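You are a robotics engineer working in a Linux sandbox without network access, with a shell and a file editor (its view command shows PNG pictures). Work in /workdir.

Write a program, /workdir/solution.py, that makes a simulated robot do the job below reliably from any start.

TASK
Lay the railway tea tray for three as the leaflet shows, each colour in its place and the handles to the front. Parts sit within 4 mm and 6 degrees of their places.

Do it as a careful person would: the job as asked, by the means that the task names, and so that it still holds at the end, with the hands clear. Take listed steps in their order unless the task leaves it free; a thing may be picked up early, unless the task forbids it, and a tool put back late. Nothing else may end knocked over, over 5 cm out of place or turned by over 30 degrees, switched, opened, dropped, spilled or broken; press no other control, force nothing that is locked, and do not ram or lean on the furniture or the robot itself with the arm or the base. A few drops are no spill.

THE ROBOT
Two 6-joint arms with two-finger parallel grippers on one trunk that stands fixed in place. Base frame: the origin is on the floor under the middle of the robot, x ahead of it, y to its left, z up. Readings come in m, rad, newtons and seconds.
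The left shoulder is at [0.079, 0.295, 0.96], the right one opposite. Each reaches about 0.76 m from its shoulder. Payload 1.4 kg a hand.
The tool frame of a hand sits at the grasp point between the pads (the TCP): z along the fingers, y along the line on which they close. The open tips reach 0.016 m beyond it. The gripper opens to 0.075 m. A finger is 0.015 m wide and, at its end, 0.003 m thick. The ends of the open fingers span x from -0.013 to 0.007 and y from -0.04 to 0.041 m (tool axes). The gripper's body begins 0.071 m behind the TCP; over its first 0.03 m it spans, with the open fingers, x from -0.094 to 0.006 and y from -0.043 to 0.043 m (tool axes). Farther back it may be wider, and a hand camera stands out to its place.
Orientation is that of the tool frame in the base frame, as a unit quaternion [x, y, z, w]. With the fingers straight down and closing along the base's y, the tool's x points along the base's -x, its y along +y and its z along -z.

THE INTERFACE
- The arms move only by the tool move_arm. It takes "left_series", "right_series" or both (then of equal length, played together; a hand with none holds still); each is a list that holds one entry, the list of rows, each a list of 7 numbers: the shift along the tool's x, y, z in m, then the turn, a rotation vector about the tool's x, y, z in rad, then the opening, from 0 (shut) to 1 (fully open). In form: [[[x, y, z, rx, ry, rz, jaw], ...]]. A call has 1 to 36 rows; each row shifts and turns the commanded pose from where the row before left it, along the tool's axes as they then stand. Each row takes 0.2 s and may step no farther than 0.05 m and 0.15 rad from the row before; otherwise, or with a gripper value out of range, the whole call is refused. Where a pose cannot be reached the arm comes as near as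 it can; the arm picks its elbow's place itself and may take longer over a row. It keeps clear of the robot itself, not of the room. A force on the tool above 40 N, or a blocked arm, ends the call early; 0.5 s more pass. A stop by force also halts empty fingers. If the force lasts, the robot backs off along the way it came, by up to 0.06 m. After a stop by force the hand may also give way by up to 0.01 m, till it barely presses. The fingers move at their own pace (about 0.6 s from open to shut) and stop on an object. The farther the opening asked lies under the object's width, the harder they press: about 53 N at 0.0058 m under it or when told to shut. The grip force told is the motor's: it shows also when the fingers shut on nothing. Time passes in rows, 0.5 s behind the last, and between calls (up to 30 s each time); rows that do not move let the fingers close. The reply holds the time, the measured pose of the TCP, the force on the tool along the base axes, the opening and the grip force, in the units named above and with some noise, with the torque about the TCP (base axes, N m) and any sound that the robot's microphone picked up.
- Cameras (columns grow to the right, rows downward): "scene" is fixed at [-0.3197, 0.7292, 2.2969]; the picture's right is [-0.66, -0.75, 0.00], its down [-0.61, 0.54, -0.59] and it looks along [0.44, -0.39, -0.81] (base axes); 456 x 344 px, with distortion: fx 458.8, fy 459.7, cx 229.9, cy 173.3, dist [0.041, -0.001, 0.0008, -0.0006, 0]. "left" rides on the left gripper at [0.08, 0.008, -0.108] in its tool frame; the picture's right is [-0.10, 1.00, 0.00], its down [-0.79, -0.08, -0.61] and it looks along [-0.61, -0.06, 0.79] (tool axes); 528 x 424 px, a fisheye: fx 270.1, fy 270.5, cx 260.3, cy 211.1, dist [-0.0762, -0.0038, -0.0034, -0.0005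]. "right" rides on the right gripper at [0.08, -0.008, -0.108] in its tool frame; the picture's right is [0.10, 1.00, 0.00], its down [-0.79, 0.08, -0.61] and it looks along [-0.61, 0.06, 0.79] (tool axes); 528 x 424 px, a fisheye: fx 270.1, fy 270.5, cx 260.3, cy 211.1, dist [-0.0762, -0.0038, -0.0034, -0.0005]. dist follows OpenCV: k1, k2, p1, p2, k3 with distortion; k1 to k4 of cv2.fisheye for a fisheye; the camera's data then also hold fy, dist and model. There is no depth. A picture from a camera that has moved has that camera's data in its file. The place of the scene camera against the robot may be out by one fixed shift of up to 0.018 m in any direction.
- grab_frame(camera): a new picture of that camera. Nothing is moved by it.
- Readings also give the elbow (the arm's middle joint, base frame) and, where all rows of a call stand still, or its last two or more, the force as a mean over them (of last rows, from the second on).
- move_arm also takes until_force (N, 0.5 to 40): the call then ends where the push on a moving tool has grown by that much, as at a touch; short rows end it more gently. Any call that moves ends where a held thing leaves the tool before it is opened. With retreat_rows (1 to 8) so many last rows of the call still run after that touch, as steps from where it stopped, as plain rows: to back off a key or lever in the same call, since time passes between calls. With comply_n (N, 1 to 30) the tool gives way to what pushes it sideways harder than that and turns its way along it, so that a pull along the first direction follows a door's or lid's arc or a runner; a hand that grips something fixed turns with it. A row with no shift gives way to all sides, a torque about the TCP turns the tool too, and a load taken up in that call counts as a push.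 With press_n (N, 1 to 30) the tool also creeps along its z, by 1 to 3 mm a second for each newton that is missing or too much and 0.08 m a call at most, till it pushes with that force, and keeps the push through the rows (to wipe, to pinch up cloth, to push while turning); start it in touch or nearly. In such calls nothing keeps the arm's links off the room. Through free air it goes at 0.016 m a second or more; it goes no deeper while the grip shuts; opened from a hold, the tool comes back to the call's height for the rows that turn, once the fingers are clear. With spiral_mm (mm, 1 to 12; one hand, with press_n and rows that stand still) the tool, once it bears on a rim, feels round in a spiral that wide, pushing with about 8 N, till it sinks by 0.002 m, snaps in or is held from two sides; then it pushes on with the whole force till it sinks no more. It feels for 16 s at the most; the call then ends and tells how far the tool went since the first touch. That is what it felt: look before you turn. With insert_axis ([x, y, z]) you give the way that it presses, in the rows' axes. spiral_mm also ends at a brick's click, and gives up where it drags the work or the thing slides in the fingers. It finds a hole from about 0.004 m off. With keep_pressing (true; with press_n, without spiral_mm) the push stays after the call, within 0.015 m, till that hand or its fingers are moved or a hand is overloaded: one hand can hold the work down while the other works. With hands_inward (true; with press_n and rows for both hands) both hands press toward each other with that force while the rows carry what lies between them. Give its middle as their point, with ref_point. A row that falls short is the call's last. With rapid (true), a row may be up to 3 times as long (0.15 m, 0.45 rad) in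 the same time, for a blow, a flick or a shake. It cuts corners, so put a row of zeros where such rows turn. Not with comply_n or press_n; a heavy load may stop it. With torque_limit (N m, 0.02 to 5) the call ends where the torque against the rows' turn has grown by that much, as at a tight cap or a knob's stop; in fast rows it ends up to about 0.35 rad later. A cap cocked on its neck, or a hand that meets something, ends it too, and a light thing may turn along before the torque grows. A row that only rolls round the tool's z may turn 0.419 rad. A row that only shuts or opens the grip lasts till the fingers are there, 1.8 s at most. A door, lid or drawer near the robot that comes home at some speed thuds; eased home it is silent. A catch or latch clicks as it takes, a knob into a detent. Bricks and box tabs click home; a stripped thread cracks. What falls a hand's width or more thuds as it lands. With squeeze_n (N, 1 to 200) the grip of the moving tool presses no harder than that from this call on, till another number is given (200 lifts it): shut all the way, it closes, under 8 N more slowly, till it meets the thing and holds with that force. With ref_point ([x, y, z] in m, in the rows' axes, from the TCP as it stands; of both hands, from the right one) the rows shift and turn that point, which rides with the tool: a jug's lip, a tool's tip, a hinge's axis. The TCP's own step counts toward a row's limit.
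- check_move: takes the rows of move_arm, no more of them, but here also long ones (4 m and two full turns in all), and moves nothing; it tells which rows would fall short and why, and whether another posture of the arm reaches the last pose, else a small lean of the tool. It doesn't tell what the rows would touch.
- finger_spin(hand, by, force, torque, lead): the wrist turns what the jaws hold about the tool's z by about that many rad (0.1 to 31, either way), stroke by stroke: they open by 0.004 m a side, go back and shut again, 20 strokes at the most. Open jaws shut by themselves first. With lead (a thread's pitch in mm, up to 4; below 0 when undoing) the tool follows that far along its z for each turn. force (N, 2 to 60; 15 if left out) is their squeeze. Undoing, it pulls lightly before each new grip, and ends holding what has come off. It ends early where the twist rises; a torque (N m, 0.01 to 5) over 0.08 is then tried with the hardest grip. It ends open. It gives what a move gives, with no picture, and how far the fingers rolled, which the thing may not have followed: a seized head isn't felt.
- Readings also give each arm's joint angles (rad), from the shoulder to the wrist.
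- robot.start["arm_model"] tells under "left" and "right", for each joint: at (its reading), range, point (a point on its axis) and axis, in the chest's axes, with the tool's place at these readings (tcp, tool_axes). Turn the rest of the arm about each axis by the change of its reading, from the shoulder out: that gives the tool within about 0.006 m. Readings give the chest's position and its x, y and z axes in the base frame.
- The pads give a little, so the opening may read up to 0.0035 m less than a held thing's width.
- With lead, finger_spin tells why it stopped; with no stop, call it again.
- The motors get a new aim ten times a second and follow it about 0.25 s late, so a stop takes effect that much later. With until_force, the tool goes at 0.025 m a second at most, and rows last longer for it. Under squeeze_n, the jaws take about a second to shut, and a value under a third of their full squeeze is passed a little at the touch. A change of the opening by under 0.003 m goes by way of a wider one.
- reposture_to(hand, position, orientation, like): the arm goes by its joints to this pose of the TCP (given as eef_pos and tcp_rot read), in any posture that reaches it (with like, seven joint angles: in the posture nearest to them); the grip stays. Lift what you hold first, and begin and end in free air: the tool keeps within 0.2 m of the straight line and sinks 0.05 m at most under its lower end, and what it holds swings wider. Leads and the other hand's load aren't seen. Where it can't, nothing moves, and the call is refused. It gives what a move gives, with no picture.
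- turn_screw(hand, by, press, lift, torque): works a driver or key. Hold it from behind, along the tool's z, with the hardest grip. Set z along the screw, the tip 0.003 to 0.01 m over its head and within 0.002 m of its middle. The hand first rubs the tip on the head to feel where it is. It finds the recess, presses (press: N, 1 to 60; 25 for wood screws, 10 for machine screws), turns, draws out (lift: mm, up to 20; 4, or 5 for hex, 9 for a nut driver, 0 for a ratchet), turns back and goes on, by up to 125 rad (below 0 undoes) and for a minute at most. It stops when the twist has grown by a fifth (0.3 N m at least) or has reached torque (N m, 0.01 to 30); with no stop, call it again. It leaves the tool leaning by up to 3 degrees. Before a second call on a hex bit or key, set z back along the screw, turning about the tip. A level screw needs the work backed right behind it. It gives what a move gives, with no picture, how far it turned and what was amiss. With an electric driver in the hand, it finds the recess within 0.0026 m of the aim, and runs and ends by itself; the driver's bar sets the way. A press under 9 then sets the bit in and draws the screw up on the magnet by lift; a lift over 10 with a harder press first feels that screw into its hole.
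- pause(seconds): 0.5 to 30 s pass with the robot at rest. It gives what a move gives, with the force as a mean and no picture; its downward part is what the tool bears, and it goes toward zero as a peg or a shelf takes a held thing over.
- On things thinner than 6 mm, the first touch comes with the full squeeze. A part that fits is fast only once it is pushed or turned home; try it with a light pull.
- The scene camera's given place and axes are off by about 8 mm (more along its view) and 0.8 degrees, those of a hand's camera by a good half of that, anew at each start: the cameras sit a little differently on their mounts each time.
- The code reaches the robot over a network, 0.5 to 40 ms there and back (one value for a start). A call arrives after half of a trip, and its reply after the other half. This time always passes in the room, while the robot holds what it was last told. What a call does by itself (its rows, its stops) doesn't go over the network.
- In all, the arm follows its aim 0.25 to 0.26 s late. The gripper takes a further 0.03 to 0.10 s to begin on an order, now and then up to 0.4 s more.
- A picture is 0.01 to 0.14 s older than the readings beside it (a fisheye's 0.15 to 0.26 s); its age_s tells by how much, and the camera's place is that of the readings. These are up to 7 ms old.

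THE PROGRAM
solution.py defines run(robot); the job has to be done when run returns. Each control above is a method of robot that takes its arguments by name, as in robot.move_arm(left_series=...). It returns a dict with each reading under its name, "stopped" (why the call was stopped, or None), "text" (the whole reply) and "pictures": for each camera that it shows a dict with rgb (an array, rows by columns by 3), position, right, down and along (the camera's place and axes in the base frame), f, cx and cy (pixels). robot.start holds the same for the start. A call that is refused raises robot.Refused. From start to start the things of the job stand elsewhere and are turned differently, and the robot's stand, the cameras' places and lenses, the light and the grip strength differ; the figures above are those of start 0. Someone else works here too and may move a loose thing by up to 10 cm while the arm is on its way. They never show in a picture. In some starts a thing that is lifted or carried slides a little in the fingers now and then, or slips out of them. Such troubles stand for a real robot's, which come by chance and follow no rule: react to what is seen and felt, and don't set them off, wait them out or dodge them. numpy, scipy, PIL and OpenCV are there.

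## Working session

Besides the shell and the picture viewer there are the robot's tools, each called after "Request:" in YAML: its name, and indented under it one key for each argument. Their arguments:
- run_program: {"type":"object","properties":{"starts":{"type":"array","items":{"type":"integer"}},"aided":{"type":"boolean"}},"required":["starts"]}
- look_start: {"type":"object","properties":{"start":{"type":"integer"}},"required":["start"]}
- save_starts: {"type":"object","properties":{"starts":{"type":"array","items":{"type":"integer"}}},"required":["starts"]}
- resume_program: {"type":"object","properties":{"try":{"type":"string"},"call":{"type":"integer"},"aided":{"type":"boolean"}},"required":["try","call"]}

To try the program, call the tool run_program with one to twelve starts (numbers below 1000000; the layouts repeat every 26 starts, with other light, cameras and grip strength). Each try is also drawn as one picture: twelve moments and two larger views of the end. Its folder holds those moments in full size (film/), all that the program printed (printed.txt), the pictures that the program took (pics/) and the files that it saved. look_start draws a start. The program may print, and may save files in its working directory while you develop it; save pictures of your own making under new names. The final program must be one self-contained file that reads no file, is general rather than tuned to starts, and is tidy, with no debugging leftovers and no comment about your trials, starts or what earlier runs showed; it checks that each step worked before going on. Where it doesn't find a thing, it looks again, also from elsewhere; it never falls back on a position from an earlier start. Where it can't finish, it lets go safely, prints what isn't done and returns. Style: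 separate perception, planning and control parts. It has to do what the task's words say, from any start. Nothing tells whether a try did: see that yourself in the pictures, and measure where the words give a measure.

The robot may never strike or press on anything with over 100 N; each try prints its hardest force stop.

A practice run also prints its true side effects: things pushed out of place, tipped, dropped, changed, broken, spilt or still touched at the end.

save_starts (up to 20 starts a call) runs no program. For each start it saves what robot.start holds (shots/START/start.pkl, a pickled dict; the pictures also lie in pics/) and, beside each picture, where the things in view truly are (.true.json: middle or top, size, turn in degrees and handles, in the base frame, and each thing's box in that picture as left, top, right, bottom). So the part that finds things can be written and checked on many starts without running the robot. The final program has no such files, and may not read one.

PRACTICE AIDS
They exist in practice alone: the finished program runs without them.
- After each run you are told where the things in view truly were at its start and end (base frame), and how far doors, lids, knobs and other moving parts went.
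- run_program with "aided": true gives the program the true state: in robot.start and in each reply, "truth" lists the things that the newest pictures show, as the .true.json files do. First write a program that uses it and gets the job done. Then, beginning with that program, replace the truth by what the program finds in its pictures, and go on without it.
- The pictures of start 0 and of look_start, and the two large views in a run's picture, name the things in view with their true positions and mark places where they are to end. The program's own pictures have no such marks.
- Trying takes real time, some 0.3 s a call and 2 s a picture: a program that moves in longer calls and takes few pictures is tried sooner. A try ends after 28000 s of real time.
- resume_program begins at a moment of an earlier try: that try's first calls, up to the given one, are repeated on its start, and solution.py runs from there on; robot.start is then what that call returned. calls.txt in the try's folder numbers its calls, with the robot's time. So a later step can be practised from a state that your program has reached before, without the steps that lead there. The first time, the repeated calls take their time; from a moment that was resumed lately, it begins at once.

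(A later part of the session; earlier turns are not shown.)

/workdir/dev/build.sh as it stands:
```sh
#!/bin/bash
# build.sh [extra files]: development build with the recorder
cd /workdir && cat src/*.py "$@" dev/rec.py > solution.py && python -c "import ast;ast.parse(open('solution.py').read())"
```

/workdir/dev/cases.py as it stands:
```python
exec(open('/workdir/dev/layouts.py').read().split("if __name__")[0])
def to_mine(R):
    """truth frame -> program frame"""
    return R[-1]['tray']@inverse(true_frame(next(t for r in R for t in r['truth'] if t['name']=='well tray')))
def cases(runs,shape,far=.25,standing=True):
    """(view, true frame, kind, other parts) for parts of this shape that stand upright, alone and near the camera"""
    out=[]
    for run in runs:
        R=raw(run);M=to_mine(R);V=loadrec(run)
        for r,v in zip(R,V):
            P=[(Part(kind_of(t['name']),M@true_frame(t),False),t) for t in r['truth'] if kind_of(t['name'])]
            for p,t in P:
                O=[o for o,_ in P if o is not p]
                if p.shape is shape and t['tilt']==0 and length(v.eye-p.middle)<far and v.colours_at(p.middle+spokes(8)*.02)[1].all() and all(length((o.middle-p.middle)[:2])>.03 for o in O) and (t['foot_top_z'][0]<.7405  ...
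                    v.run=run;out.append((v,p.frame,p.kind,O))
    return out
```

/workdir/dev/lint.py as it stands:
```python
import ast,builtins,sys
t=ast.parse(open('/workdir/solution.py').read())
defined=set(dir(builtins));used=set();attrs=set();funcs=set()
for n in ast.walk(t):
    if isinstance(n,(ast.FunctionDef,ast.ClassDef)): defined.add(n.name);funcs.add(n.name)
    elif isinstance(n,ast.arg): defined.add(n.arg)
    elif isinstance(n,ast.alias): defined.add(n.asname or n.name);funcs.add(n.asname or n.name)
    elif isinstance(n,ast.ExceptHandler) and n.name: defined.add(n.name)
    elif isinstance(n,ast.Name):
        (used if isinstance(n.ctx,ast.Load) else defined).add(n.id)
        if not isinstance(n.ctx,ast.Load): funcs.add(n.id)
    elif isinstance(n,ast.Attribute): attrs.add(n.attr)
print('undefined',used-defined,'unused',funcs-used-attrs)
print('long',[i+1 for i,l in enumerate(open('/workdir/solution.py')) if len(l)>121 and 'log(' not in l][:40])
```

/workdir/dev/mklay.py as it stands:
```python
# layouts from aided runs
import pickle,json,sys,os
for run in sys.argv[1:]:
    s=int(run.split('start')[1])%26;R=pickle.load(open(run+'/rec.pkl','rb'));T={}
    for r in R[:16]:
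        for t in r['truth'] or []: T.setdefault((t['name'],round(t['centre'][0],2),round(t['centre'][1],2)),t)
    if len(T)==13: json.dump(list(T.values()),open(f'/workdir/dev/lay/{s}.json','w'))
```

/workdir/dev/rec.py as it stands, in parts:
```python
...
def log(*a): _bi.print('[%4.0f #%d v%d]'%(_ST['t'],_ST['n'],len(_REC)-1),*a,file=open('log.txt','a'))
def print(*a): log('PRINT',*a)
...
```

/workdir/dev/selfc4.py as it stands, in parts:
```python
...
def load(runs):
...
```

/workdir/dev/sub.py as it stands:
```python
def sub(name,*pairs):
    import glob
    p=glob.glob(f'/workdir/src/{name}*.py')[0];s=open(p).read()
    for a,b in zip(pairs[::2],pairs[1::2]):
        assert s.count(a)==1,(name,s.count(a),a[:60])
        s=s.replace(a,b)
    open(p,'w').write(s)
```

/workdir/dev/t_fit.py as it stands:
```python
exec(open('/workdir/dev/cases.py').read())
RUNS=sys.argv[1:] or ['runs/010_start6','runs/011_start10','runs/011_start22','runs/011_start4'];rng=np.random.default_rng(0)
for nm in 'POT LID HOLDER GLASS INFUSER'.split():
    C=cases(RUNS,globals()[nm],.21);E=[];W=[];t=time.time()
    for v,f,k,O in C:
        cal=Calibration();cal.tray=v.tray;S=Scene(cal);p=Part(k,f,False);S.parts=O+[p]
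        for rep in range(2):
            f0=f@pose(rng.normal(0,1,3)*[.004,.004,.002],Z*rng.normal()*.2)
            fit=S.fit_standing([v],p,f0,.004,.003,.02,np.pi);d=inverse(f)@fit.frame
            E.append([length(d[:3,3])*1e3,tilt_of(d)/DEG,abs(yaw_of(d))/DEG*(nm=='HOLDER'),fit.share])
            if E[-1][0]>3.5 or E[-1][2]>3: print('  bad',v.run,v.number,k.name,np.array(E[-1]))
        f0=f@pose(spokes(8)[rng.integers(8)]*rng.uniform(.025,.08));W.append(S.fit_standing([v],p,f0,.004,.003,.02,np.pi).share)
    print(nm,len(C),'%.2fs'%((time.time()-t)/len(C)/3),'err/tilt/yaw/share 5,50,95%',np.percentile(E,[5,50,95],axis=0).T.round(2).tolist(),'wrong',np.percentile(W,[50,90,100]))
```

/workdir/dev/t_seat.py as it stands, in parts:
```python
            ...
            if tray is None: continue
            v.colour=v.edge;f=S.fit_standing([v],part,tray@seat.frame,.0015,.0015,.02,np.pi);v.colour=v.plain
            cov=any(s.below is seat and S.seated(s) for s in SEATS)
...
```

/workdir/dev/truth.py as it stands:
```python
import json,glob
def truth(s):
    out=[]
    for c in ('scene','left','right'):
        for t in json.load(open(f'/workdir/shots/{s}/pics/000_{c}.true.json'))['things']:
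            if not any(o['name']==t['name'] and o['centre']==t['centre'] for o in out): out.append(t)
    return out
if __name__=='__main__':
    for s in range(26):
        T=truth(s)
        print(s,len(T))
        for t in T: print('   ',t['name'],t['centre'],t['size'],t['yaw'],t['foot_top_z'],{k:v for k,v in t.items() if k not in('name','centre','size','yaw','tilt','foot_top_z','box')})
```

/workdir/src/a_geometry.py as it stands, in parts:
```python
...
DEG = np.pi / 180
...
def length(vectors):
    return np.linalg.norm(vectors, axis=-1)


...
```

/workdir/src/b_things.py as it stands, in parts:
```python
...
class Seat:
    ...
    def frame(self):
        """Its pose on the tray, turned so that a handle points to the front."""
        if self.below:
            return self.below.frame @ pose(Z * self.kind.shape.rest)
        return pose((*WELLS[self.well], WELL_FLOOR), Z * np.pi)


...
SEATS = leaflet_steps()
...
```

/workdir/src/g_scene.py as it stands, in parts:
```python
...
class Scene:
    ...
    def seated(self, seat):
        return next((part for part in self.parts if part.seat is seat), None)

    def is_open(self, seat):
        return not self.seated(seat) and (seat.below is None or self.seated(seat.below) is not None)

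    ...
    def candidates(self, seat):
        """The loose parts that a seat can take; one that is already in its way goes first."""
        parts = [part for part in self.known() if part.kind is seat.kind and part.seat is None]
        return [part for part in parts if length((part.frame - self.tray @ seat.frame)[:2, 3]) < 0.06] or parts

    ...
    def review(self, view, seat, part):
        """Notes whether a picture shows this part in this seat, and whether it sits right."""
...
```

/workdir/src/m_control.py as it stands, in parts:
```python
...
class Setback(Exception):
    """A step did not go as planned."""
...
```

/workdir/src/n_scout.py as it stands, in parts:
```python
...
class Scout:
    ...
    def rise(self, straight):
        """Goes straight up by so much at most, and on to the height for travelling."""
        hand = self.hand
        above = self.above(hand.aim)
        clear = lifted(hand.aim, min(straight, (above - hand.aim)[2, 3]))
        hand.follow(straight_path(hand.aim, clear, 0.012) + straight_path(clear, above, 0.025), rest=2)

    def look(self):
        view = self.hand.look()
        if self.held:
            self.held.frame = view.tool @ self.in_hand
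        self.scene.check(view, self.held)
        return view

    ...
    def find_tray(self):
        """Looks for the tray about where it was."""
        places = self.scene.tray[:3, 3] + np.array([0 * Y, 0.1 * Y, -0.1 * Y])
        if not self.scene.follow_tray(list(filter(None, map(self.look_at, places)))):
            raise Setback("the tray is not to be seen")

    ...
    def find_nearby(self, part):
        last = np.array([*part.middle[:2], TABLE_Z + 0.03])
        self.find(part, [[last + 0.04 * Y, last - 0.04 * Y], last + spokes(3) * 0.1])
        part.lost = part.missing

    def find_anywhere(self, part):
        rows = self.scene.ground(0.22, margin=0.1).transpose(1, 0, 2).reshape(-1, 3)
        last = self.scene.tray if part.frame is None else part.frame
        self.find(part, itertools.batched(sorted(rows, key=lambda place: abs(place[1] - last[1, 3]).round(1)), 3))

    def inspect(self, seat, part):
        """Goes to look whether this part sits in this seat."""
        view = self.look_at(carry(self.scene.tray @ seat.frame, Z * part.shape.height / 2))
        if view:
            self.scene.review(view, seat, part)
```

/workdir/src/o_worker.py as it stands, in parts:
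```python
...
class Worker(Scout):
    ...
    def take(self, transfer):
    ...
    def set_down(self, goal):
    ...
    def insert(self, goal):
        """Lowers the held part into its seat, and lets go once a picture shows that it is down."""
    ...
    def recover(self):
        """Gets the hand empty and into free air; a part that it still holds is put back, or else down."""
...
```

```bash
cd /workdir && cat src/d_views.py src/f_parts.py | head -400; cat dev/layouts.py dev/t_lying.py; ls dev/lay shots runs | head -120
```

```text
# ---------------------------------------------------------------------------
# Perception: pictures, and fitting the outline of a known thing to them
# ---------------------------------------------------------------------------

# Corners of a finger in the tool frame, y counted outward from its pad.
FINGER = np.array([(-54.8, 1, -52.1), (-4.4, 0, 15.3), (5.5, 0, 13.2), (6.3, 2.6, 12.4), (6.9, 7.3, -15.3),
                   (5.3, 25.4, -54.2), (7, 25, -72), (-70, 25, -75), (-70, 0, -75)]) / 1000


def sample(image, pixels):
    """The image's values at these (column, row) places; zero outside it."""
    places = np.nan_to_num(pixels, nan=-9).reshape(-1, 2).astype(np.float32)
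    count = len(places)
    grid = np.pad(places, ((0, 256 - count % 256), (0, 0))).reshape(-1, 256, 2)
    values = cv2.remap(image, grid, None, cv2.INTER_LINEAR)
    return values.reshape(-1, *image.shape[2:])[:count].reshape(pixels.shape[:-1] + image.shape[2:])


class Fisheye:
    def __init__(self, picture):
        self.focal = np.array([picture["f"], picture["fy"]])
        self.centre = np.array([picture["cx"] + 0.5, picture["cy"] + 0.3])
        self.factors = [*picture["dist"][::-1], 1]
        rows, columns = picture["rgb"].shape[:2]
        flat = (np.dstack(np.meshgrid(range(columns), range(rows))) - self.centre) / self.focal
        angles = np.linspace(0, 1.4, 300)
        angle = np.interp(length(flat), self.bent(angles), angles)[..., None]
        self.rays = np.dstack([unit(flat) * np.sin(angle), np.cos(angle)]).astype(np.float32)
        self.lit = angle[..., 0] < 1.085

    def bent(self, angle):
        return angle * np.polyval(self.factors, angle * angle)

    def pixels(self, points):
        across = np.hypot(points[..., 0], points[..., 1]) + 1e-12
        scale = self.bent(np.minimum(np.arctan2(across, points[..., 2]), 1.4)) / across
        return points[..., :2] * scale[..., None] * self.focal + self.centre


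class View:
    """A hand camera's picture, with its colours given in parts of the table's colour."""

    def __init__(self, rgb, lens, errors, joints, heading, opening):
        self.lens, self.joints, self.heading, self.opening = lens, joints, heading, opening
        self.side = errors.side
        self.place(errors)
        smooth = cv2.GaussianBlur(rgb.astype(np.float32), (0, 0), 0.6)
        self.colour = smooth / self.table_colour(smooth)
        self.gain = cv2.GaussianBlur(self.colour.mean(axis=-1), (0, 0), 5).clip(0.25, 1) ** -0.5  # for edges in shade

    def place(self, errors):
        """Works out where the camera was, and which pixels the hand leaves clear."""
        self.tool = errors.true_tool(self.joints, self.heading)
        self.camera = self.tool @ errors.mount
        self.eye = self.camera[:3, 3]
        hand = np.zeros(self.lens.lit.shape, np.uint8)
        body = [np.array(list(itertools.product((-0.06, 0.007), (y - 0.013, y + 0.013), (-0.068, -0.16))))
                for y in (-0.039, -0.013, 0.013, 0.039)]
        for corners in (self.finger(1), self.finger(-1), *body):
            ridges = np.linspace(corners[:, None], corners[None], 5).reshape(-1, 3)
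            pixels = self.pixels(carry(self.tool, ridges)).round().astype(np.int32)
            cv2.fillConvexPoly(hand, cv2.convexHull(pixels), 1)
        clear = (self.lens.lit & (hand == 0)).astype(np.float32)
        self.clear = cv2.erode(clear, np.ones((5, 5)), borderValue=0)

    def finger(self, sign):
        return (FINGER + Y * self.opening / 2) * [1, sign, 1]

    def pixels(self, points):
        return self.lens.pixels(carry(inverse(self.camera), points))

    def colours_at(self, points):
        """The colours seen toward these points, and whether the hand leaves them clear."""
        pixels = self.pixels(points)
        return sample(self.colour, pixels), sample(self.clear, pixels) > 0.99

    def table_colour(self, rgb):
        rays = self.lens.rays[::4, ::4] @ self.camera[:3, :3].T
        hits = self.eye + rays * (TABLE_Z - self.eye[2]) / np.minimum(rays[..., 2:], -1e-6)
        on_table = (np.abs(hits[..., :2] - [0.62, -0.05]) < [0.3, 0.6]).all(axis=-1)
        clear = self.clear[::4, ::4] > 0
        colours = rgb[::4, ::4][clear & on_table if (clear & on_table).sum() > 100 else clear]
        light = colours[:, 1] > 0.6 * np.percentile(colours[:, 1], 90)
        return np.maximum(np.median(colours[light], axis=0), 1) if light.any() else np.ones(3, "f4")


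@dataclass
class Outline:
    """Points on a thing's edges, in the thing's frame."""
    points: np.ndarray
    along: np.ndarray  # the direction of the edge
    across: np.ndarray  # a direction that crosses it
    change: np.ndarray  # the mix of colours that rises that way; zeros if any change will do

    @staticmethod
    def of(pieces):
        pieces = [np.broadcast_arrays(*piece) for piece in pieces]
        return Outline(*(np.concatenate(column) for column in zip(*pieces)))

    def without(self, unwanted):
        return Outline(self.points[~unwanted], self.along[~unwanted], self.across[~unwanted], self.change[~unwanted])


@dataclass
class Fit:
    frame: np.ndarray
    information: np.ndarray  # what the edges tell of a shift and turn in the thing's frame
    matched: float  # outline points that lie on an edge; faint edges count less
    shown: int  # outline points in view

    @property
    def share(self):
        return self.matched / max(self.shown, 1)


def freedom_about(axes, pivot, shifts, turns):
    """Moves of a thing, as columns in its own frame: shifts along these axes and turns about them through a pivot."""
    moves = [[*axis * shift, 0, 0, 0] for axis, shift in zip(axes, shifts)]
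    return np.transpose(moves + [[*np.cross(pivot, axis) * turn, *axis * turn] for axis, turn in zip(axes, turns)])


def straight_edge(start, end, across, change, spacing):
    count = max(2, int(length(end - start) / spacing))
    return np.linspace(start, end, count + 2)[1:-1], unit(end - start), across, change


def edge_strength(view, pixels, step, change):
    """How strong an edge shows between the pixels a step before and a step after these."""
    rise = sample(view.colour, pixels + step) - sample(view.colour, pixels - step)
    squares, brighter = np.einsum("...c,...c->...", rise, rise), rise @ np.full(3, 1 / 3, np.float32)
    strength = np.where(change.any(axis=-1), np.einsum("...c,...c->...", rise, change),
                        np.sqrt(np.abs(2.25 * squares - 5.75 * brighter ** 2)))  # hue counts more than light
    return strength * sample(view.gain, pixels) * (sample(view.clear, pixels) > 0.99)


def edge_weight(strength):
    return strength / (np.abs(strength) + 0.1)


def nearest_edges(view, pixels, normals, change, reach):
    """How far along each normal the likeliest edge lies, in pixels, and a weight for it."""
    steps = np.arange(-reach - 0.5, reach + 0.6, 0.5)
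    strength = edge_strength(view, pixels[:, None] + normals[:, None] * steps[:, None], normals[:, None], change[:, None])
    before, peak, after = strength[:, :-2], strength[:, 1:-1], strength[:, 2:]
    weight = edge_weight(peak) * ((peak >= before) & (peak > after) & (peak > 0.018) & (before * after != 0))
    best = np.arange(len(pixels)), (weight / (1 + (steps[1:-1] / reach) ** 2)).argmax(axis=1)
    curve = np.minimum(before[best] - 2 * peak[best] + after[best], -1e-6)
    return steps[1:-1][best[1]] + np.clip((before[best] - after[best]) / curve, -1, 1) / 4, weight[best]


def outline_in(view, frame, outline):
    """An outline's pixels and normals, and how a small shift and turn of the thing move the pixels."""
    points = carry(frame, outline.points)
    pixels = view.pixels(points)
    flow = np.stack([view.pixels(points + 1e-5 * axis) - pixels for axis in frame[:3, :3].T], 2) / 1e-5
    normals = unit(np.einsum("nij,nj->ni", flow, outline.along)[:, ::-1] * [1, -1])
    normals *= np.where(np.einsum("ni,nij,nj->n", normals, flow, outline.across) < 0, -1, 1)[:, None]
    return pixels, normals, np.dstack([flow, np.cross(outline.points[:, None], flow)])


def scan_outline(view, outline, frame, freedom):
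    """The move, in parts of the freedom, that lays an outline on the strongest edges.

    Guesses are scattered over all likely moves, then ever closer round the best ones.
    """
    pixels, normals, flow = outline_in(view, frame, outline)
    dice = np.random.default_rng(0)
    best = np.zeros((1, freedom.shape[1]))
    for count, spread, span in ((1500, 1.3, 2.5), (800, 0.5, 2), (400, 0.2, 1.5), (300, 0.08, 1)):
        moves = np.vstack([best, np.resize(best, (count, best.shape[1])) + dice.normal(0, spread, (count, best.shape[1]))])
        places = pixels + np.moveaxis(flow @ freedom @ moves.T, -1, 0)
        worth = edge_weight(edge_strength(view, places, normals * span, outline.change)).sum(axis=1)
        best = moves[np.argsort(0.004 * len(pixels) * length(moves) ** 2 - worth)[:count // 50]]
    return best[0]


def fit_outline(views, outline_from, frame, freedom, reaches, guess=0.0):
    """Moves a thing till its outline lies on the edges in the pictures.

    outline_from(view, frame) gives the outline. The columns of freedom are the
    moves (shift and turn) that are to be expected, and guess is a mix of them to
    begin with. Edges are sought within each of the reaches, in pixels, in turn.
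    """
    moved = guess + np.zeros(freedom.shape[1])
    frame = frame @ pose(*np.split(freedom @ moved, 2))
    for reach in reaches:
        found = []
        for view in views:
            outline = outline_from(view, frame)
            pixels, normals, flow = outline_in(view, frame, outline)
            gaps, weights = nearest_edges(view, pixels, normals, outline.change, reach)
            shown = sample(view.clear, pixels) > 0.99
            found.append((np.einsum("ni,nij->nj", normals, flow)[shown], gaps[shown], weights[shown]))
        slopes, gaps, weights = (np.concatenate(column) for column in zip(*found))
        effect, misses = slopes @ freedom, gaps
        for width in np.geomspace(reach, max(0.6, reach / 5), 8):
            trust = weights / (1 + (misses / width) ** 2) ** 2 / width ** 2
            step = np.linalg.solve(effect.T * trust @ effect + np.eye(len(moved)),
                                   effect.T @ (trust * gaps) - moved)
            misses = gaps - effect @ step
        moved += step
        frame = frame @ pose(*np.split(freedom @ step, 2))
    matched = np.clip(weights * 4 - 0.8, 0, 1) @ (np.abs(misses) < 0.9)
    return Fit(frame, slopes.T * trust @ slopes, matched, len(gaps))


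# ---------------------------------------------------------------------------
# Perception: the parts and the leaflet
# ---------------------------------------------------------------------------

def hidden_by(shape, eye, points):
    """Which points a part hides from an eye; all is given in the part's frame."""
    rays = unit(eye - points)
    ways = ((Z * shape.height / 2 - points) * rays).sum(axis=1)[:, None] + np.linspace(-0.055, 0.055, 36)
    passed = points[:, None] + rays[:, None] * ways[..., None]
    radius = np.interp(passed[..., 2], shape.profile[:, 1], shape.profile[:, 0], left=0, right=0)
    return ((length(passed[..., :2]) < radius - 0.0002) & (ways > 0.001)).any(axis=1)


def hidden_among(parts, eye, points):
    hidden = np.zeros(len(points), bool)
    for part in parts:
        if (length(np.cross(part.middle - eye, unit(points - eye))) < 0.055).any():
            back = inverse(part.frame)
            hidden |= hidden_by(part.shape, carry(back, eye), carry(back, points))
    return hidden


def circle_edges(shape, eye):
    for (radius, height), arc, way, change in shape.circles:
        out = spokes(60 if radius > 0.015 else 30)
        facing = (unit(eye[:2] - out[:, :2] * radius) * out[:, :2]).sum(axis=1)
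        out = out[(arc[0] <= facing) & (facing <= arc[1])]
        yield out * radius + Z * height, np.cross(Z, out), out * way[0] + Z * way[1], change


def side_edges(shape, eye):
    """The lines along which the eye grazes a part's wall."""
    for (low_radius, low), (high_radius, high) in itertools.pairwise(shape.profile):
        if high - low > 0.007:
            cosine = (low_radius + (high_radius - low_radius) * (eye[2] - low) / (high - low)) / length(eye[:2])
            for sign in (1, -1) if abs(cosine) < 0.9 else ():
                out = turned(Z, np.arctan2(eye[1], eye[0]) + sign * np.arccos(cosine))[:3, 0]
                yield straight_edge(out * low_radius + Z * low, out * high_radius + Z * high, out, ANY, 0.003)


def handle_edges(shape, eye):
    for start, end in itertools.pairwise(X * radius + Z * height for radius, height in shape.handle):
        across = unit(np.cross(end - start, eye - start))
        for out in (across, -across):
            yield straight_edge(start + out * WIRE_RADIUS, end + out * WIRE_RADIUS, out, ANY, 0.003)


def pattern_edges(shape, eye):
    for corners in shape.pattern:
        middle = corners.mean(axis=0)
        if unit(middle[:2]) @ unit(eye - middle)[:2] > 0.25:
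            for start, end in zip(corners, np.roll(corners, 1, axis=0)):
                yield straight_edge(start, end, (start + end) / 2 - middle, BRIGHTER, 0.003)


ROUND_EDGES, TURNING_EDGES = (circle_edges, side_edges), (handle_edges, pattern_edges)


def part_outline(shape, view, frame, sources=ROUND_EDGES + TURNING_EDGES):
    eye = carry(inverse(frame), view.eye)
    outline = Outline.of([edge for source in sources for edge in source(shape, eye)])
    return outline.without(hidden_by(shape, eye, outline.points))


def turn_to_handle(views, outline_from, frame, most):
    """The turn about its axis that lays a part's handle and pattern along edges in the pictures."""
    def support(yaw):
        trial, found = frame @ turned(Z, yaw), 0
        for view in views:
            outline = outline_from(view, trial)
            pixels, normals, _ = outline_in(view, trial, outline)
            across, along = (edge_strength(view, pixels, 1.5 * step, outline.change)
                             for step in (normals, normals[:, ::-1] * [1, -1]))
            found += ((across - np.abs(along)) / (np.abs(across) + np.abs(along) + 0.04)).sum()
        return found - 8 * min(abs(yaw) / 0.4, 1)

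    return turned(Z, max(np.arange(-most, most, 1.5 * DEG), key=support))


def nearness(view, points):
    """A weight for what a picture shows of these places: more when near and seen from above."""
    way = view.eye - points
    return np.clip(unit(way)[..., 2] - 0.15, 0, 0.5) / 0.5 * np.minimum(0.35 / length(way), 1.3) ** 2


def likeness(views, kind, frame, others):
    """How well the colours at a pose match a kind (0 to 1), and in about how many good views."""
    shares, seen = [], 0
    for (radius, height), paint in kind.marks:
        ring = spokes(24) * radius + Z * height
        points, matched, shown = carry(frame, ring), 0, 0
        on_wall = radius >= np.interp(height, *kind.shape.profile.T[::-1])
        for view in views:
            colours, clear = view.colours_at(points)
            clear &= ~hidden_among(others, view.eye, points)
            if on_wall:
                clear &= ~hidden_by(kind.shape, carry(inverse(frame), view.eye), ring)
            weights = clear * nearness(view, points)
            matched, shown = matched + weights @ paint.covers(colours), shown + weights.sum()
        shares.append((matched + 0.25) / (shown + 0.5))
        seen += shown / len(ring) / len(kind.marks)
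    return np.prod(shares) ** (1 / len(shares)), seen


def likely_places(views, kinds, ground, cell):
    """For each kind, the places of a grid of ground points where its colours show best."""
    scores = {kind: 1 for kind in kinds}
    offsets = length(np.dstack(np.meshgrid(*[np.arange(-9, 10) * cell] * 2)))
    for height in {circle[1] for kind in kinds for circle, _ in kind.marks}:
        marks = [(kind, circle[0], paint) for kind in kinds for circle, paint in kind.marks if circle[1] == height]
        matched, shown = {paint: np.zeros(ground.shape[:2]) for _, _, paint in marks}, 0.2
        for view in views:
            colours, clear = view.colours_at(ground + Z * height)
            weights = clear * nearness(view, ground + Z * height)
            shown = shown + weights
            for paint in matched:
                matched[paint][clear] += weights[clear] * paint.covers(colours[clear])
        for kind, radius, paint in marks:
            ring = np.maximum(1 - np.abs(offsets - radius) / cell, 0)
            share = cv2.filter2D(matched[paint] / shown, -1, ring / ring.sum())
            scores[kind] = scores[kind] * np.maximum(share, 0) ** (1 / len(kind.marks))
    places = {}
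    for kind, score in scores.items():
        peaks = (score == cv2.dilate(score, np.ones((15, 15)))) & (score > 0.25)
        places[kind] = ground[peaks][np.argsort(-score[peaks])]
    return places


def search_leaflet(views, tray):
    """The pose of the leaflet behind the tray: a sheet that is lighter than what is round it, or None."""
    up = unit(LEAFLET_RISE)
    sides = [straight_edge(LEAFLET_RISE - Y * LEAFLET_HALF, LEAFLET_RISE + Y * LEAFLET_HALF, up, ANY, 0.04),
             straight_edge(-Y * LEAFLET_HALF + Z * 0.004, Y * LEAFLET_HALF + Z * 0.004, -up, ANY, 0.06)]
    sides += [straight_edge(out * LEAFLET_HALF, out * LEAFLET_HALF + LEAFLET_RISE, out, ANY, 0.03) for out in (Y, -Y)]
    border = Outline.of(sides)
    shifts = np.array(list(itertools.product(np.arange(0.08, 0.33, 0.006), np.arange(-0.22, 0.22, 0.006), [0])))
    best, frame = 0.04, None
    for yaw in np.arange(-16, 17, 2) * DEG:
        contrast, shown = 0, 20
        for view in views:
            (inner, inner_clear), (outer, outer_clear) = (
                view.colours_at(carry(tray, shifts[:, None] + carry(turned(Z, yaw), border.points + way * border.across)))
                for way in (-0.005, 0.005))
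            clear = inner_clear & outer_clear
            contrast = contrast + (np.clip(inner[..., 2] - outer[..., 2], -0.15, 0.15) * clear).sum(axis=1)
            shown = shown + clear.sum(axis=1)
        scores = contrast / shown
        if scores.max() > best:
            best, frame = scores.max(), tray @ pose(shifts[scores.argmax()], Z * yaw)
    return frame


exec(open('/workdir/dev/lib.py').read())
sys.path.insert(0,'/workdir/dev')
from truth import truth
import os
KINDS={s.kind.name:s.kind for s in SEATS}
def kind_of(n): return KINDS.get(n.replace(' glass holder',' holder').replace(' tea infuser',' infuser').replace('tea glass','glass').replace('sugar pot lid','lid'))
def true_frame(t):
    f=pose([*t['centre'][:2],t['foot_top_z'][0]],Z*(t['yaw']-90)*DEG)
    return f@pose(-X*.0145) if 'holder' in t['name'] else f@turned(Z,np.pi)@pose(-X*.0965) if t['name']=='leaflet' else f@turned(Z,np.pi)
def layout(s):
    f=f'/workdir/dev/lay/{s}.json'
    return json.load(open(f)) if os.path.exists(f) else truth(s)
def scene_of(T):
    cal=Calibration();cal.tray=true_frame([t for t in T if t['name']=='well tray'][0]);S=Scene(cal);S.table=cal.tray;S.is_table=lambda p:np.ones(len(p),bool)
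    for t in T:
        if t['name']=='leaflet': S.leaflet=true_frame(t)
        p=next((p for p in S.parts if p.missing and p.kind is kind_of(t['name'])),None)
        if p: p.seen_at(true_frame(t))
    if S.leaflet is None: S.leaflet=cal.tray@pose(X*.16)
    return S
def dry(S):
    out=[];cal=S.calibration
    for seat in SEATS:
        ps=[p for p in S.known() if p.kind is seat.kind and p.seat is None];txt=''
        if not ps: continue
        for k in range(4):
            pl=[(plan_move(S,p,seat),p) for p in ps];pl=[x for x in pl if x[0]]
            if not pl: txt+='NONE';break
            t,p=min(pl,key=lambda x:x[0].cost);ps=[p];E=cal.errors[t.side];O=Obstacles(S,[p])
            a,b=upright(p.frame)@t.grip,t.goal@t.grip;h=CRUISE+p.shape.grip;park=polar_pose(t.side,*PARKED)
            vp=viewpoints(E,p.middle,Obstacles(S))
            ok=[bool(vp) and route(E,park,vp[0][1],O) is not None,bool(vp) and route(E,vp[0][1],perch(E,a,CRUISE+.02),O) is not None,route(E,perch(E,a,h),perch(E,b,h),O,inverse(t.grip)) is not None,route(E,perch(E,b,h),park,O) is not None]
            txt+='%s%d(%.0f)%s'%(t.side[0].upper(),round(np.arctan2(-t.grip[2,0],-t.grip[2,2])/DEG),t.cost,'' if all(ok) else 'ROUTE'+str([int(o) for o in ok]));p.frame=t.goal
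            if t.final: p.seat=seat;break
        out.append(seat.kind.name[:3]+':'+txt)
    return ' '.join(out)
if __name__=='__main__':
    for s in map(int,sys.argv[1:]) if len(sys.argv)>1 else range(26):
        t=time.time();print(s,dry(scene_of(layout(s))),'%.0fs'%(time.time()-t),flush=True)
exec(open('/workdir/dev/layouts.py').read().split("if __name__")[0])
rng=np.random.default_rng(int(sys.argv[1]))
def routes(S,t):
    p=t.part;E=S.calibration.errors[t.side];O=Obstacles(S,[p]);a,b=p.stance@t.grip,t.goal@t.grip;ih=inverse(t.grip)
    up=lambda x:perch(E,x,CRUISE+x[2,3]-underside(x@ih));vp=viewpoints(E,p.middle,Obstacles(S))
    return (not vp or route(E,vp[0][1],perch(E,a,CRUISE+.02),O) is not None) and route(E,up(a),up(b),O,ih) is not None
for n in range(int(sys.argv[2])):
    s=rng.choice([0,1,2,3,4,5,6,7,10,11,12,13,14,15,16,17,19,20,21,22,23]);S=scene_of(layout(s));k=rng.integers(5,11)
    if any(p.missing for p in S.parts): continue
    for p,seat in zip(S.parts[:k],SEATS): p.frame,p.seat=S.tray@seat.frame,seat
    p=S.parts[k];yaw=rng.uniform(0,6.28);place=p.frame[:3,3]+turned(Z,yaw)[:3,0]*.06
    p.frame=pose(place,Z*yaw)@p.shape.lying
    if Obstacles(S,[p]).gap(np.array(p.posts)[:,:3]-Z*.04).min()<.03: continue
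    r=min(length((place-arm_base(x))[:2]) for x in SIDES);txt='';t0=time.time()
    for j in range(3):
        t=plan_move(S,p,SEATS[k])
        if t is None: txt+='NONE';break
        w=p.stance@t.grip;txt+='%s%d>%d(%.0f)%s '%(t.side[0],np.arctan2(-w[2,0],-w[2,2])/DEG,np.arctan2(-t.grip[2,0],-t.grip[2,2])/DEG,t.cost,'' if routes(S,t) else 'ROUTE');p.frame=t.goal
        if not p.is_lying: break
    print(s,p.kind.name[-5:],'r%.2f'%r,'y%d'%(yaw/DEG),txt,'%.0fs'%(time.time()-t0),end=' | ',flush=True)
dev/lay:
0.json
22.json
4.json

runs:
002_start1
004_start1
005_start1
005_start15
005_start7
006_start1
006_start15
006_start7
007_start15
007_start7
008_start7
009_start6
010_start6
011_start10
011_start22
011_start4
012_start4
013_start6
014_start10
015_start10
016_start0
016_start10
016_start20
016_start4

shots:
0
1
10
11
12
13
14
15
16
17
18
19
2
20
21
22
23
24
25
3
4
5
6
7
8
9
```

```bash
cd /workdir && cat dev/truth.py; cat dev/lib.py; python - <<'E'
import pickle
for run in ['runs/016_start10','runs/016_start20']:
    R=pickle.load(open(run+'/rec.pkl','rb'));T={}
    for r in R[:24]:
        for t in r['truth'] or []: T.setdefault((t['name'],round(t['centre'][0],2),round(t['centre'][1],2)),t)
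    print(len(T),sorted(T))
E
```

```text
import json,glob
def truth(s):
    out=[]
    for c in ('scene','left','right'):
        for t in json.load(open(f'/workdir/shots/{s}/pics/000_{c}.true.json'))['things']:
            if not any(o['name']==t['name'] and o['centre']==t['centre'] for o in out): out.append(t)
    return out
if __name__=='__main__':
    for s in range(26):
        T=truth(s)
        print(s,len(T))
        for t in T: print('   ',t['name'],t['centre'],t['size'],t['yaw'],t['foot_top_z'],{k:v for k,v in t.items() if k not in('name','centre','size','yaw','tilt','foot_top_z','box')})
import glob,pickle,sys,time
for f in sorted(glob.glob('/workdir/src/[a-z]_*.py')): exec(compile(open(f).read(),f,'exec'))
np.set_printoptions(precision=2,suppress=True,linewidth=190)
_lens={}
def mkview(r,h,errors,prev=None):
    p=r['pictures'][h];m=r['move']
    if not _lens: _lens[0]=Fisheye(p)
    C=pose(p['position']);C[:3,:3]=np.array([p['right'],p['down'],p['along']]).T
    M=C@inverse(camera_mount(h));M[:3,3]=m[h+'_eef_pos'];q=joints_for(h,M)
    hd=np.zeros(6) if prev is None else np.nan_to_num(np.tanh((q-joints_for(h,between(tool_pose(h,q),tool_pose(h,prev.joints),.15)))/.004))
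    v=View(p['rgb'],_lens[0],errors,q,hd,m[h+'_opening']);v.rgb=p['rgb'];v.truth=r.get('truth');return v
def loadviews(path,cal):
    L=pickle.load(open(path+'/log.pkl','rb'));V={h:[] for h in SIDES}
    for r in L:
        for h in SIDES:
            if h in r['pictures']: V[h].append(mkview(r,h,cal.errors[h],V[h][-1] if V[h] else None))
    return V
def draw(view,outs,sc=2,crop=None):
    im=cv2.resize(np.clip(255*(view.colour/1.5).clip(0)**.8,0,255).astype('u1')[...,::-1],None,fx=sc,fy=sc,interpolation=cv2.INTER_CUBIC)
    for k,(frame,o) in enumerate(outs):
        for u in view.pixels(carry(frame,o.points if hasattr(o,'points') else o)):
            cv2.circle(im,tuple(int(a) for a in np.round(((u+.5)*sc-.5)*8)),5,[(0,255,0),(255,0,255),(0,255,255)][k%3],-1,cv2.LINE_AA,3)
    if crop is not None:
        c,w=crop;c=(view.pixels(c)+.5)*sc;im=cv2.getRectSubPix(im,(w,w),(float(c[0]),float(c[1])))
    return np.ascontiguousarray(im[::-1,::-1])
def sheet(ims,cols,name='a'):
    ims=list(ims)
    while len(ims)%cols: ims.append(ims[0]*0)
    cv2.imwrite(f'/workdir/view/{name}.png',np.vstack([np.hstack(ims[i:i+cols]) for i in range(0,len(ims),cols)]))
import json
def loadrec(path,final=True,only=None):
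    R=pickle.load(open(path+'/rec.pkl','rb'));out=[];lens={}
    for s in SIDES:
        p=json.load(open(f'{path}/pics/000_{s}.json'));p['rgb']=np.zeros((424,528,3));lens[s]=Fisheye(p)
    last={r['side']:r['errors'] for r in R}
    for i,r in enumerate(R):
        if only is not None and i not in only: out.append(None);continue
        rgb=cv2.imdecode(r['rgb'],1)
        v=View(rgb,lens[r['side']],ArmErrors(r['side'],last[r['side']] if final else r['errors']),r['joints'],r['heading'],r['opening'])
        v.rgb,v.truth,v.tag,v.t,v.number,v.tray=rgb,r['truth'],r['tag'],r['t'],i,(R[-1] if final else r)['tray'];out.append(v)
    return out
def label(im,t):
    cv2.putText(im,str(t),(3,14),0,0.5,(0,255,255),1);return im
def scene_at(R,i,V=None):
    """the Scene as it was just before picture i (R = raw records)"""
    cal=Calibration();cal.tray=R[i]['tray'];S=Scene(cal);st=R[i]['state']
    for r in R[:i+1]: cal.errors[r['side']]=ArmErrors(r['side'],r['errors'])
    for p,(f,m,s) in zip(S.parts,st['parts']): p.lost,p.frame,p.missing,p.seat=f is None,f,m,None if s is None else SEATS[s]
    S.table=cal.tray;S.leaflet=st['leaflet'];S.held=None if st['held'] is None else S.parts[st['held']];S.in_hand=st['in_hand'];return S
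def raw(path): return pickle.load(open(path+'/rec.pkl','rb'))
def log(*a): print(*a)
13 [('black tea infuser', 0.58, -0.19), ('brass glass holder', 0.4, 0.13), ('copper glass holder', 0.49, -0.27), ('green tea infuser', 0.47, 0.48), ('leaflet', 0.81, 0.04), ('red tea infuser', 0.65, 0.42), ('silver glass holder', 0.46, -0.16), ('sugar pot', 0.61, -0.37), ('sugar pot lid', 0.45, 0.28), ('tea glass', 0.4, 0.02), ('tea glass', 0.56, 0.33), ('tea glass', 0.82, 0.33), ('well tray', 0.57, 0.05)]
13 [('black tea infuser', 0.69, -0.46), ('brass glass holder', 0.42, 0.18), ('copper glass holder', 0.49, -0.48), ('green tea infuser', 0.48, 0.45), ('leaflet', 0.83, 0.04), ('red tea infuser', 0.52, 0.15), ('silver glass holder', 0.53, -0.35), ('sugar pot', 0.51, -0.57), ('sugar pot lid', 0.48, 0.32), ('tea glass', 0.4, -0.06), ('tea glass', 0.74, 0.3), ('tea glass', 0.79, -0.29), ('well tray', 0.57, -0.05)]
```

```bash
cd /workdir && sed -i 's/R\[:16\]/R[:24]/' dev/mklay.py && python dev/mklay.py runs/016_start10 runs/016_start20 && ls dev/lay && sed -i 's/fit_standing/fit_resting/g' dev/t_seat.py dev/t_fit.py dev/t_yaw.py && for s in 0 20; do tail -12 runs/016_start$s/log.txt | cut -c1-130; done
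```

```text
0.json
10.json
20.json
22.json
4.json
[ 703 #453 v148] review glass (left well) [-0.8 -1.9] z -0.9 [-1.3  0.3  0. ] share 0.78/54 True
[ 703 #453 v148] review green infuser (left well) [-0.4 -2.1] z -0.5 [ 0.2  0.2 -0. ] share 0.80/172 True
[ 706 #455 v149] review brass holder (middle well) [2.6 1.1] z 1.2 [ 0.9 -0.8  3. ] share 0.26/247 True
[ 706 #455 v149] review glass (middle well) [-0.5 -1.4] z -0.5 [-0.7  0.8  0. ] share 0.90/47 True
[ 706 #455 v149] review black infuser (middle well) [ 0.5 -2.2] z -0.1 [0.5 0.2 0. ] share 0.64/159 True
[ 709 #457 v150] review copper holder (right well) [ 4.1 -1.3] z 0.2 [-0.8 -1.7 -0.1] share 0.25/237 True
[ 709 #457 v150] review glass (right well) [-1.2 -1.3] z 0.7 [ 0.3  0.4 -0. ] share 0.90/59 True
[ 709 #457 v150] review red infuser (right well) [-0.5 -0.4] z 0.3 [ 0.8 -0.7 -0. ] share 0.82/162 True
[ 712 #459 v151] review sugar pot (back well) [ 1.  -0.9] z 0.1 [ 0.1 -0.1  0. ] share 0.59/42 True
[ 712 #459 v151] review lid (back well) [2.3 0. ] z 0.6 [-1.  -0.1 -0. ] share 0.83/87 True
[ 717 #460 v151] PRINT The tray is laid.
[ 717 #460 v151] END cpu 48
[ 702 #447 v150] review glass (left well) [-1.3 -1.9] z -1.6 [-1.1  0.3  0. ] share 0.85/50 True
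[ 702 #447 v150] review green infuser (left well) [-0.6 -2.3] z -0.3 [ 0.3  0.3 -0. ] share 0.80/171 True
[ 705 #449 v151] review brass holder (middle well) [4.1 1.1] z 2.4 [ 0.2 -1.4  3.8] share 0.24/257 True
[ 705 #449 v151] review glass (middle well) [-1.4 -1.9] z 0.7 [-1.   0.2  0. ] share 0.94/53 True
[ 705 #449 v151] review black infuser (middle well) [ 0.3 -2.8] z -0.4 [ 0.2  0.1 -0. ] share 0.75/172 True
[ 708 #451 v152] review copper holder (right well) [ 4.3 -1. ] z 0.5 [-1.2 -1.2 -1.4] share 0.25/234 True
[ 708 #451 v152] review glass (right well) [-1.7 -1.2] z -0.8 [-0.2  1.4 -0. ] share 0.91/53 True
[ 708 #451 v152] review red infuser (right well) [-1.8 -1. ] z -0.2 [ 0.3 -0.2  0. ] share 0.80/157 True
[ 710 #453 v153] review sugar pot (back well) [ 0.2 -0.1] z 0.7 [-0.5 -0.2  0. ] share 0.54/51 True
[ 710 #453 v153] review lid (back well) [1.5 1.2] z 0.8 [-0.9  0.1 -0. ] share 0.89/86 True
[ 716 #454 v153] PRINT The tray is laid.
[ 716 #454 v153] END cpu 48
```

```bash
cd /workdir && timeout 500 python dev/layouts.py 10 20 4
```

```text
10 sug:R46(5) lid:L46(3) sil:L46(4) bra:L10(6)L30(3) cop:R20(6)R30(3) gla:L30(1) gla:L30(2) gla:L75(12)R30(1) gre:L30(1) bla:R38(3) red:L46(3) 8s
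20 sug:R38(4) lid:L20(5)R38(2) sil:R20(7)R38(4) bra:L38(4) cop:R30(2) gla:L30(1) gla:L54(8)R30(1) gla:R69(9)R30(1) gre:L30(2) bla:R46(3) red:R46(3) 10s
4 sug:R20(3) lid:R20(1) sil:R-10(9)R20(2) bra:L10(5) cop:R10(4) gla:R20(0) gla:L20(1) gla:L46(3) gre:L20(0) bla:R10(1) red:L30(1) 3s
```

```bash
cd /workdir && cat > src/p_job.py <<'E'
# ---------------------------------------------------------------------------
# The job
# ---------------------------------------------------------------------------

MOST_MOVES, MOST_SEARCHES = 12, 3  # for one seat in one round
ROUNDS = 3


def attempt(worker, step, *arguments):
    """Runs a step and tells whether it went well; after a setback the hand is got free again."""
    try:
        step(*arguments)
        return True
    except Setback as setback:
        print(f"Setback: {setback}.")
        with suppress(Setback):
            worker.recover()
        return False


def take_stock(worker, seat):
    """Looks for whatever is not where it was, and all over the table for what this seat needs."""
    scene = worker.scene
    if scene.tray_missing:
        worker.find_tray()
    for part in scene.parts:
        if part.missing and not part.lost:
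            log('missing', part.kind.name)
            if part.kind is seat.kind and scene.is_open(seat) and scene.is_near(part, seat):
                worker.inspect(seat, part)
            worker.find_nearby(part)
    for part in scene.parts:
        if part.missing and part.kind is seat.kind and scene.is_open(seat):
            worker.inspect(seat, part)
            worker.find_anywhere(part)


def carry_out(worker, transfer, seat):
    part = transfer.part
    log('=====', seat.name, transfer.side, 'lean %.0f' % (np.arctan2(-transfer.grip[2, 0], -transfer.grip[2, 2]) / DEG), 'cost %.1f' % transfer.cost, transfer.final, part.frame[:2, 3] * 1e3, transfer.goal[:2, 3] * 1e3, part.kind.name * (part.kind is not seat.kind), 'LYING' * int(part.is_lying))
    grip = transfer.side, part.stance @ transfer.grip
    try:
        worker.take(transfer)
        if transfer.final:
            worker.insert(transfer.goal)
            worker.scene.review(worker.hand.look(), seat, part)
        else:
            worker.set_down(transfer.goal)
    except Setback:
        if not part.missing:
            part.failures.append(grip)
        raise
    worker.rise(0)


def fill(worker, seat):
    """Makes one move after the other till a part is seen to sit in this seat."""
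    scene, moves, searches = worker.scene, 0, 0
    while scene.is_open(seat) and moves < MOST_MOVES and searches < MOST_SEARCHES:
        attempt(worker, take_stock, worker, seat)
        transfer = next_move(scene, seat) if scene.is_open(seat) else None
        if transfer:
            moves += 1
            attempt(worker, carry_out, worker, transfer, seat)
        elif scene.is_open(seat):
            searches += 1
            print(f"Setback: no {seat.kind.name} is seen within reach.")
            for part in scene.candidates(seat):
                part.missing = True


def check_tray(worker):
    """Looks once more at the topmost part in each well."""
    for seat in {seat.well: seat for seat in SEATS if worker.scene.seated(seat)}.values():
        worker.inspect(seat, worker.scene.seated(seat))


def undone(scene):
    return [seat.name for seat in SEATS if not scene.seated(seat)]


def run(robot):
    worker = Worker(robot)
    if any(attempt(worker, worker.survey) for _ in range(2)):
        for _ in range(ROUNDS):
            for seat in SEATS:
                fill(worker, seat)
            if attempt(worker, check_tray, worker) and not undone(worker.scene):
                break
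        attempt(worker, worker.park)
    names = undone(worker.scene)
    print(f"Not in place: {', '.join(names)}." if names else "The tray is laid.")
E
python - <<'E'
import sys;sys.path.insert(0,'/workdir/dev')
from sub import sub
sub('g_','''        return [part for part in parts if length((part.frame - self.tray @ seat.frame)[:2, 3]) < 0.06] or parts
''','''        return [part for part in parts if self.is_near(part, seat)] or parts

    def is_near(self, part, seat):
        return length((part.frame - self.tray @ seat.frame)[:2, 3]) < 0.06
''')
E
grep -h "REPLY" runs/016_start*/log.txt | cut -c1-420 | sed 's/^\[[^]]*\]//' | sort | uniq -c | sort -rn | head
```

```text
      1  REPLY stopped in row 9 (right hand): the held thing left the tool; the commanded pose is now the measured one ['stopped in row 9 (right hand): the held thing left the tool; the commanded pose is now the measured one']
      1  REPLY stopped in row 8 (right hand): the held thing left the tool; the commanded pose is now the measured one ['stopped in row 8 (right hand): the held thing left the tool; the commanded pose is now the measured one']
      1  REPLY stopped in row 8 (left hand): the held thing left the tool; the commanded pose is now the measured one ['stopped in row 8 (left hand): the held thing left the tool; the commanded pose is now the measured one']
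      1  REPLY stopped in row 10 (right hand): the held thing left the tool; the commanded pose is now the measured one ['stopped in row 10 (right hand): the held thing left the tool; the commanded pose is now the measured one']
      1  REPLY None ["left hand out of reach, approached as far as the arm can: row 1 (row 1: the arm would meet the robot's body; short by 0.012 m and 0.052 rad)"]
      1  REPLY None ["left hand out of reach, approached as far as the arm can: row 1 (row 1: the arm would meet the robot's body; short by 0.009 m and 0.035 rad)"]
```

```bash
cd /workdir && (timeout 560 python dev/t_lying.py 1 40 > /tmp/ly1.txt & timeout 560 python dev/t_lying.py 2 40 > /tmp/ly2.txt; wait; cat /tmp/ly1.txt /tmp/ly2.txt)
```

```text
11 fuser r0.51 y341 l23>102(8) l-18>59(5)  16s | 0 glass r0.49 y341 l21>108(9) l-20>66(5)  12s | 5 glass r0.45 y152 NONE 6s | 5 fuser r0.44 y147 r48>-29(5)  7s | 15 fuser r0.35 y9 l17>96(7) l-18>59(5)  20s | 21 fuser r0.59 y193 r48>-29(5)  8s | 23 glass r0.30 y145 r33>119(9) r-20>66(5)  13s | 21 glass r0.45 y94 l-26>59(6)  8s | 17 fuser r0.34 y260 l-18>59(4)  11s | 6 fuser r0.35 y99 l-24>54(5)  10s | 10 fuser r0.50 y41 l23>102(8) l-18>59(5)  11s | 10 fuser r0.44 y279 l-24>54(5)  6s | 7 fuser r0.58 y330 l41>119(9) r-18>59(4)  14s | 10 glass r0.70 y190 NONE 4s | 11 fuser r0.49 y306 l23>102(8) l-18>59(5)  16s | 4 fuser r0.27 y93 l-18>59(5)  11s | 7 fuser r0.35 y183 l30>-48(6)  9s | 16 fuser r0.26 y270 l-24>54(4)  9s | 1 fuser r0.52 y283 r-16>59(7)  10s | 21 glass r0.46 y288 l-14>72(7)  7s | 7 glass r0.64 y29 l51>138(11) r-26>59(5)  11s | 4 fuser r0.46 y309 l17>96(7) l-18>59(4)  26s | 20 fuser r0.43 y169 l48>-29(5)  7s | 14 glass r0.68 y2 NONE 6s | 20 fuser r0.42 y259 l-30>48(5)  6s | 10 fuser r0.60 y101 l22>-53(10)  7s | 20 fuser r0.71 y346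 NONE 6s | 21 glass r0.41 y173 l50>-35(6)  6s | 7 fuser r0.37 y152 l-30>48(5)  8s | 14 fuser r0.42 y8 l17>96(7) l-18>59(5)  14s | 12 fuser r0.52 y330 r29>108(8) l-24>54(5)  17s | 22 fuser r0.62 y318 r47>126(9) l-24>54(4)  15s | 20 glass r0.67 y107 NONE 5s | 10 fuser r0.59 y33 r41>119(11) r-18>59(5)  12s | 7 fuser r0.51 y262 l-30>48(5)  7s | 23 glass r0.37 y19 l15>102(8) l-20>66(5)  16s | 6 fuser r0.39 y53 l-12>66(6)  9s | 17 glass r0.44 y240 r-26>59(5)  8s | 22 glass r0.60 y227 r-26>59(7)  7s | 22 fuser r0.54 y245 l-24>54(5)  9s | 6 glass r0.38 y183 r50>-35(6)  8s | 23 glass r0.37 y332 l15>102(8) l-20>66(5)  17s | 4 glass r0.33 y249 r-26>59(5)  10s | 16 glass r0.45 y37 l-14>72(7)  7s | 23 glass r0.36 y318 l-14>72(7)  8s | 12 fuser r0.51 y305 r29>108(8) l-24>54(5)  18s | 14 fuser r0.31 y146 l36>-42(6)  7s | 14 fuser r0.34 y213 l-18>59(5)  7s | 11 fuser r0.40 y157 l48>-29(5)  10s | 12 fuser r0.41 y220 l48>-29(5)  10s | 1 fuser r0.44 y179 r48>-29(5)  10s | 19 fuser r0.67 y77 NONE 7s | 5 glass r0.70 y13 NONE 6s | 12 fuser r0.41 y164 r48>-29(5)  9s | 5 fuser r0.40 y300 l23>102(10) l-18>59(5)  16s | 11 glass r0.51 y350 r27>114(8) l-26>59(5)  15s | 19 glass r0.52 y70 r15>102(11) r-20>66(5)  14s | 23 glass r0.34 y65 l-20>66(6)  8s | 19 fuser r0.71 y40 NONE 7s | 7 glass r0.35 y162 l-3>-89(9) l-26>59(5)  10s | 13 glass r0.21 y223 r-3>-89(10) r-32>54(5)  15s | 15 fuser r0.34 y337 l35>114(9) l-18>59(5)  19s | 20 fuser r0.60 y206 r48>-29(5)  6s | 21 fuser r0.31 y182 l0>-77(8) l48>-29(5)  17s | 13 fuser r0.28 y81 l-24>54(5)  9s | 2 fuser r0.49 y199 r48>-29(5)  8s | 
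```

```bash
cd /workdir && python - <<'E'
import sys;sys.path.insert(0,'/workdir/dev')
from sub import sub
sub('m_','''                    raise Setback(f"the {self.side} arm stopped: {reply['stopped'] or 'out of reach'}")''','''                    raise Setback((reply["stopped"] or f"the {self.side} arm fell short").split(";")[0])''')
E
bash dev/build.sh && python dev/lint.py | grep -v "long" | head
```

```text
undefined {'next_move'} unused {'__getattr__', 'plan_clearing', '_'}
```

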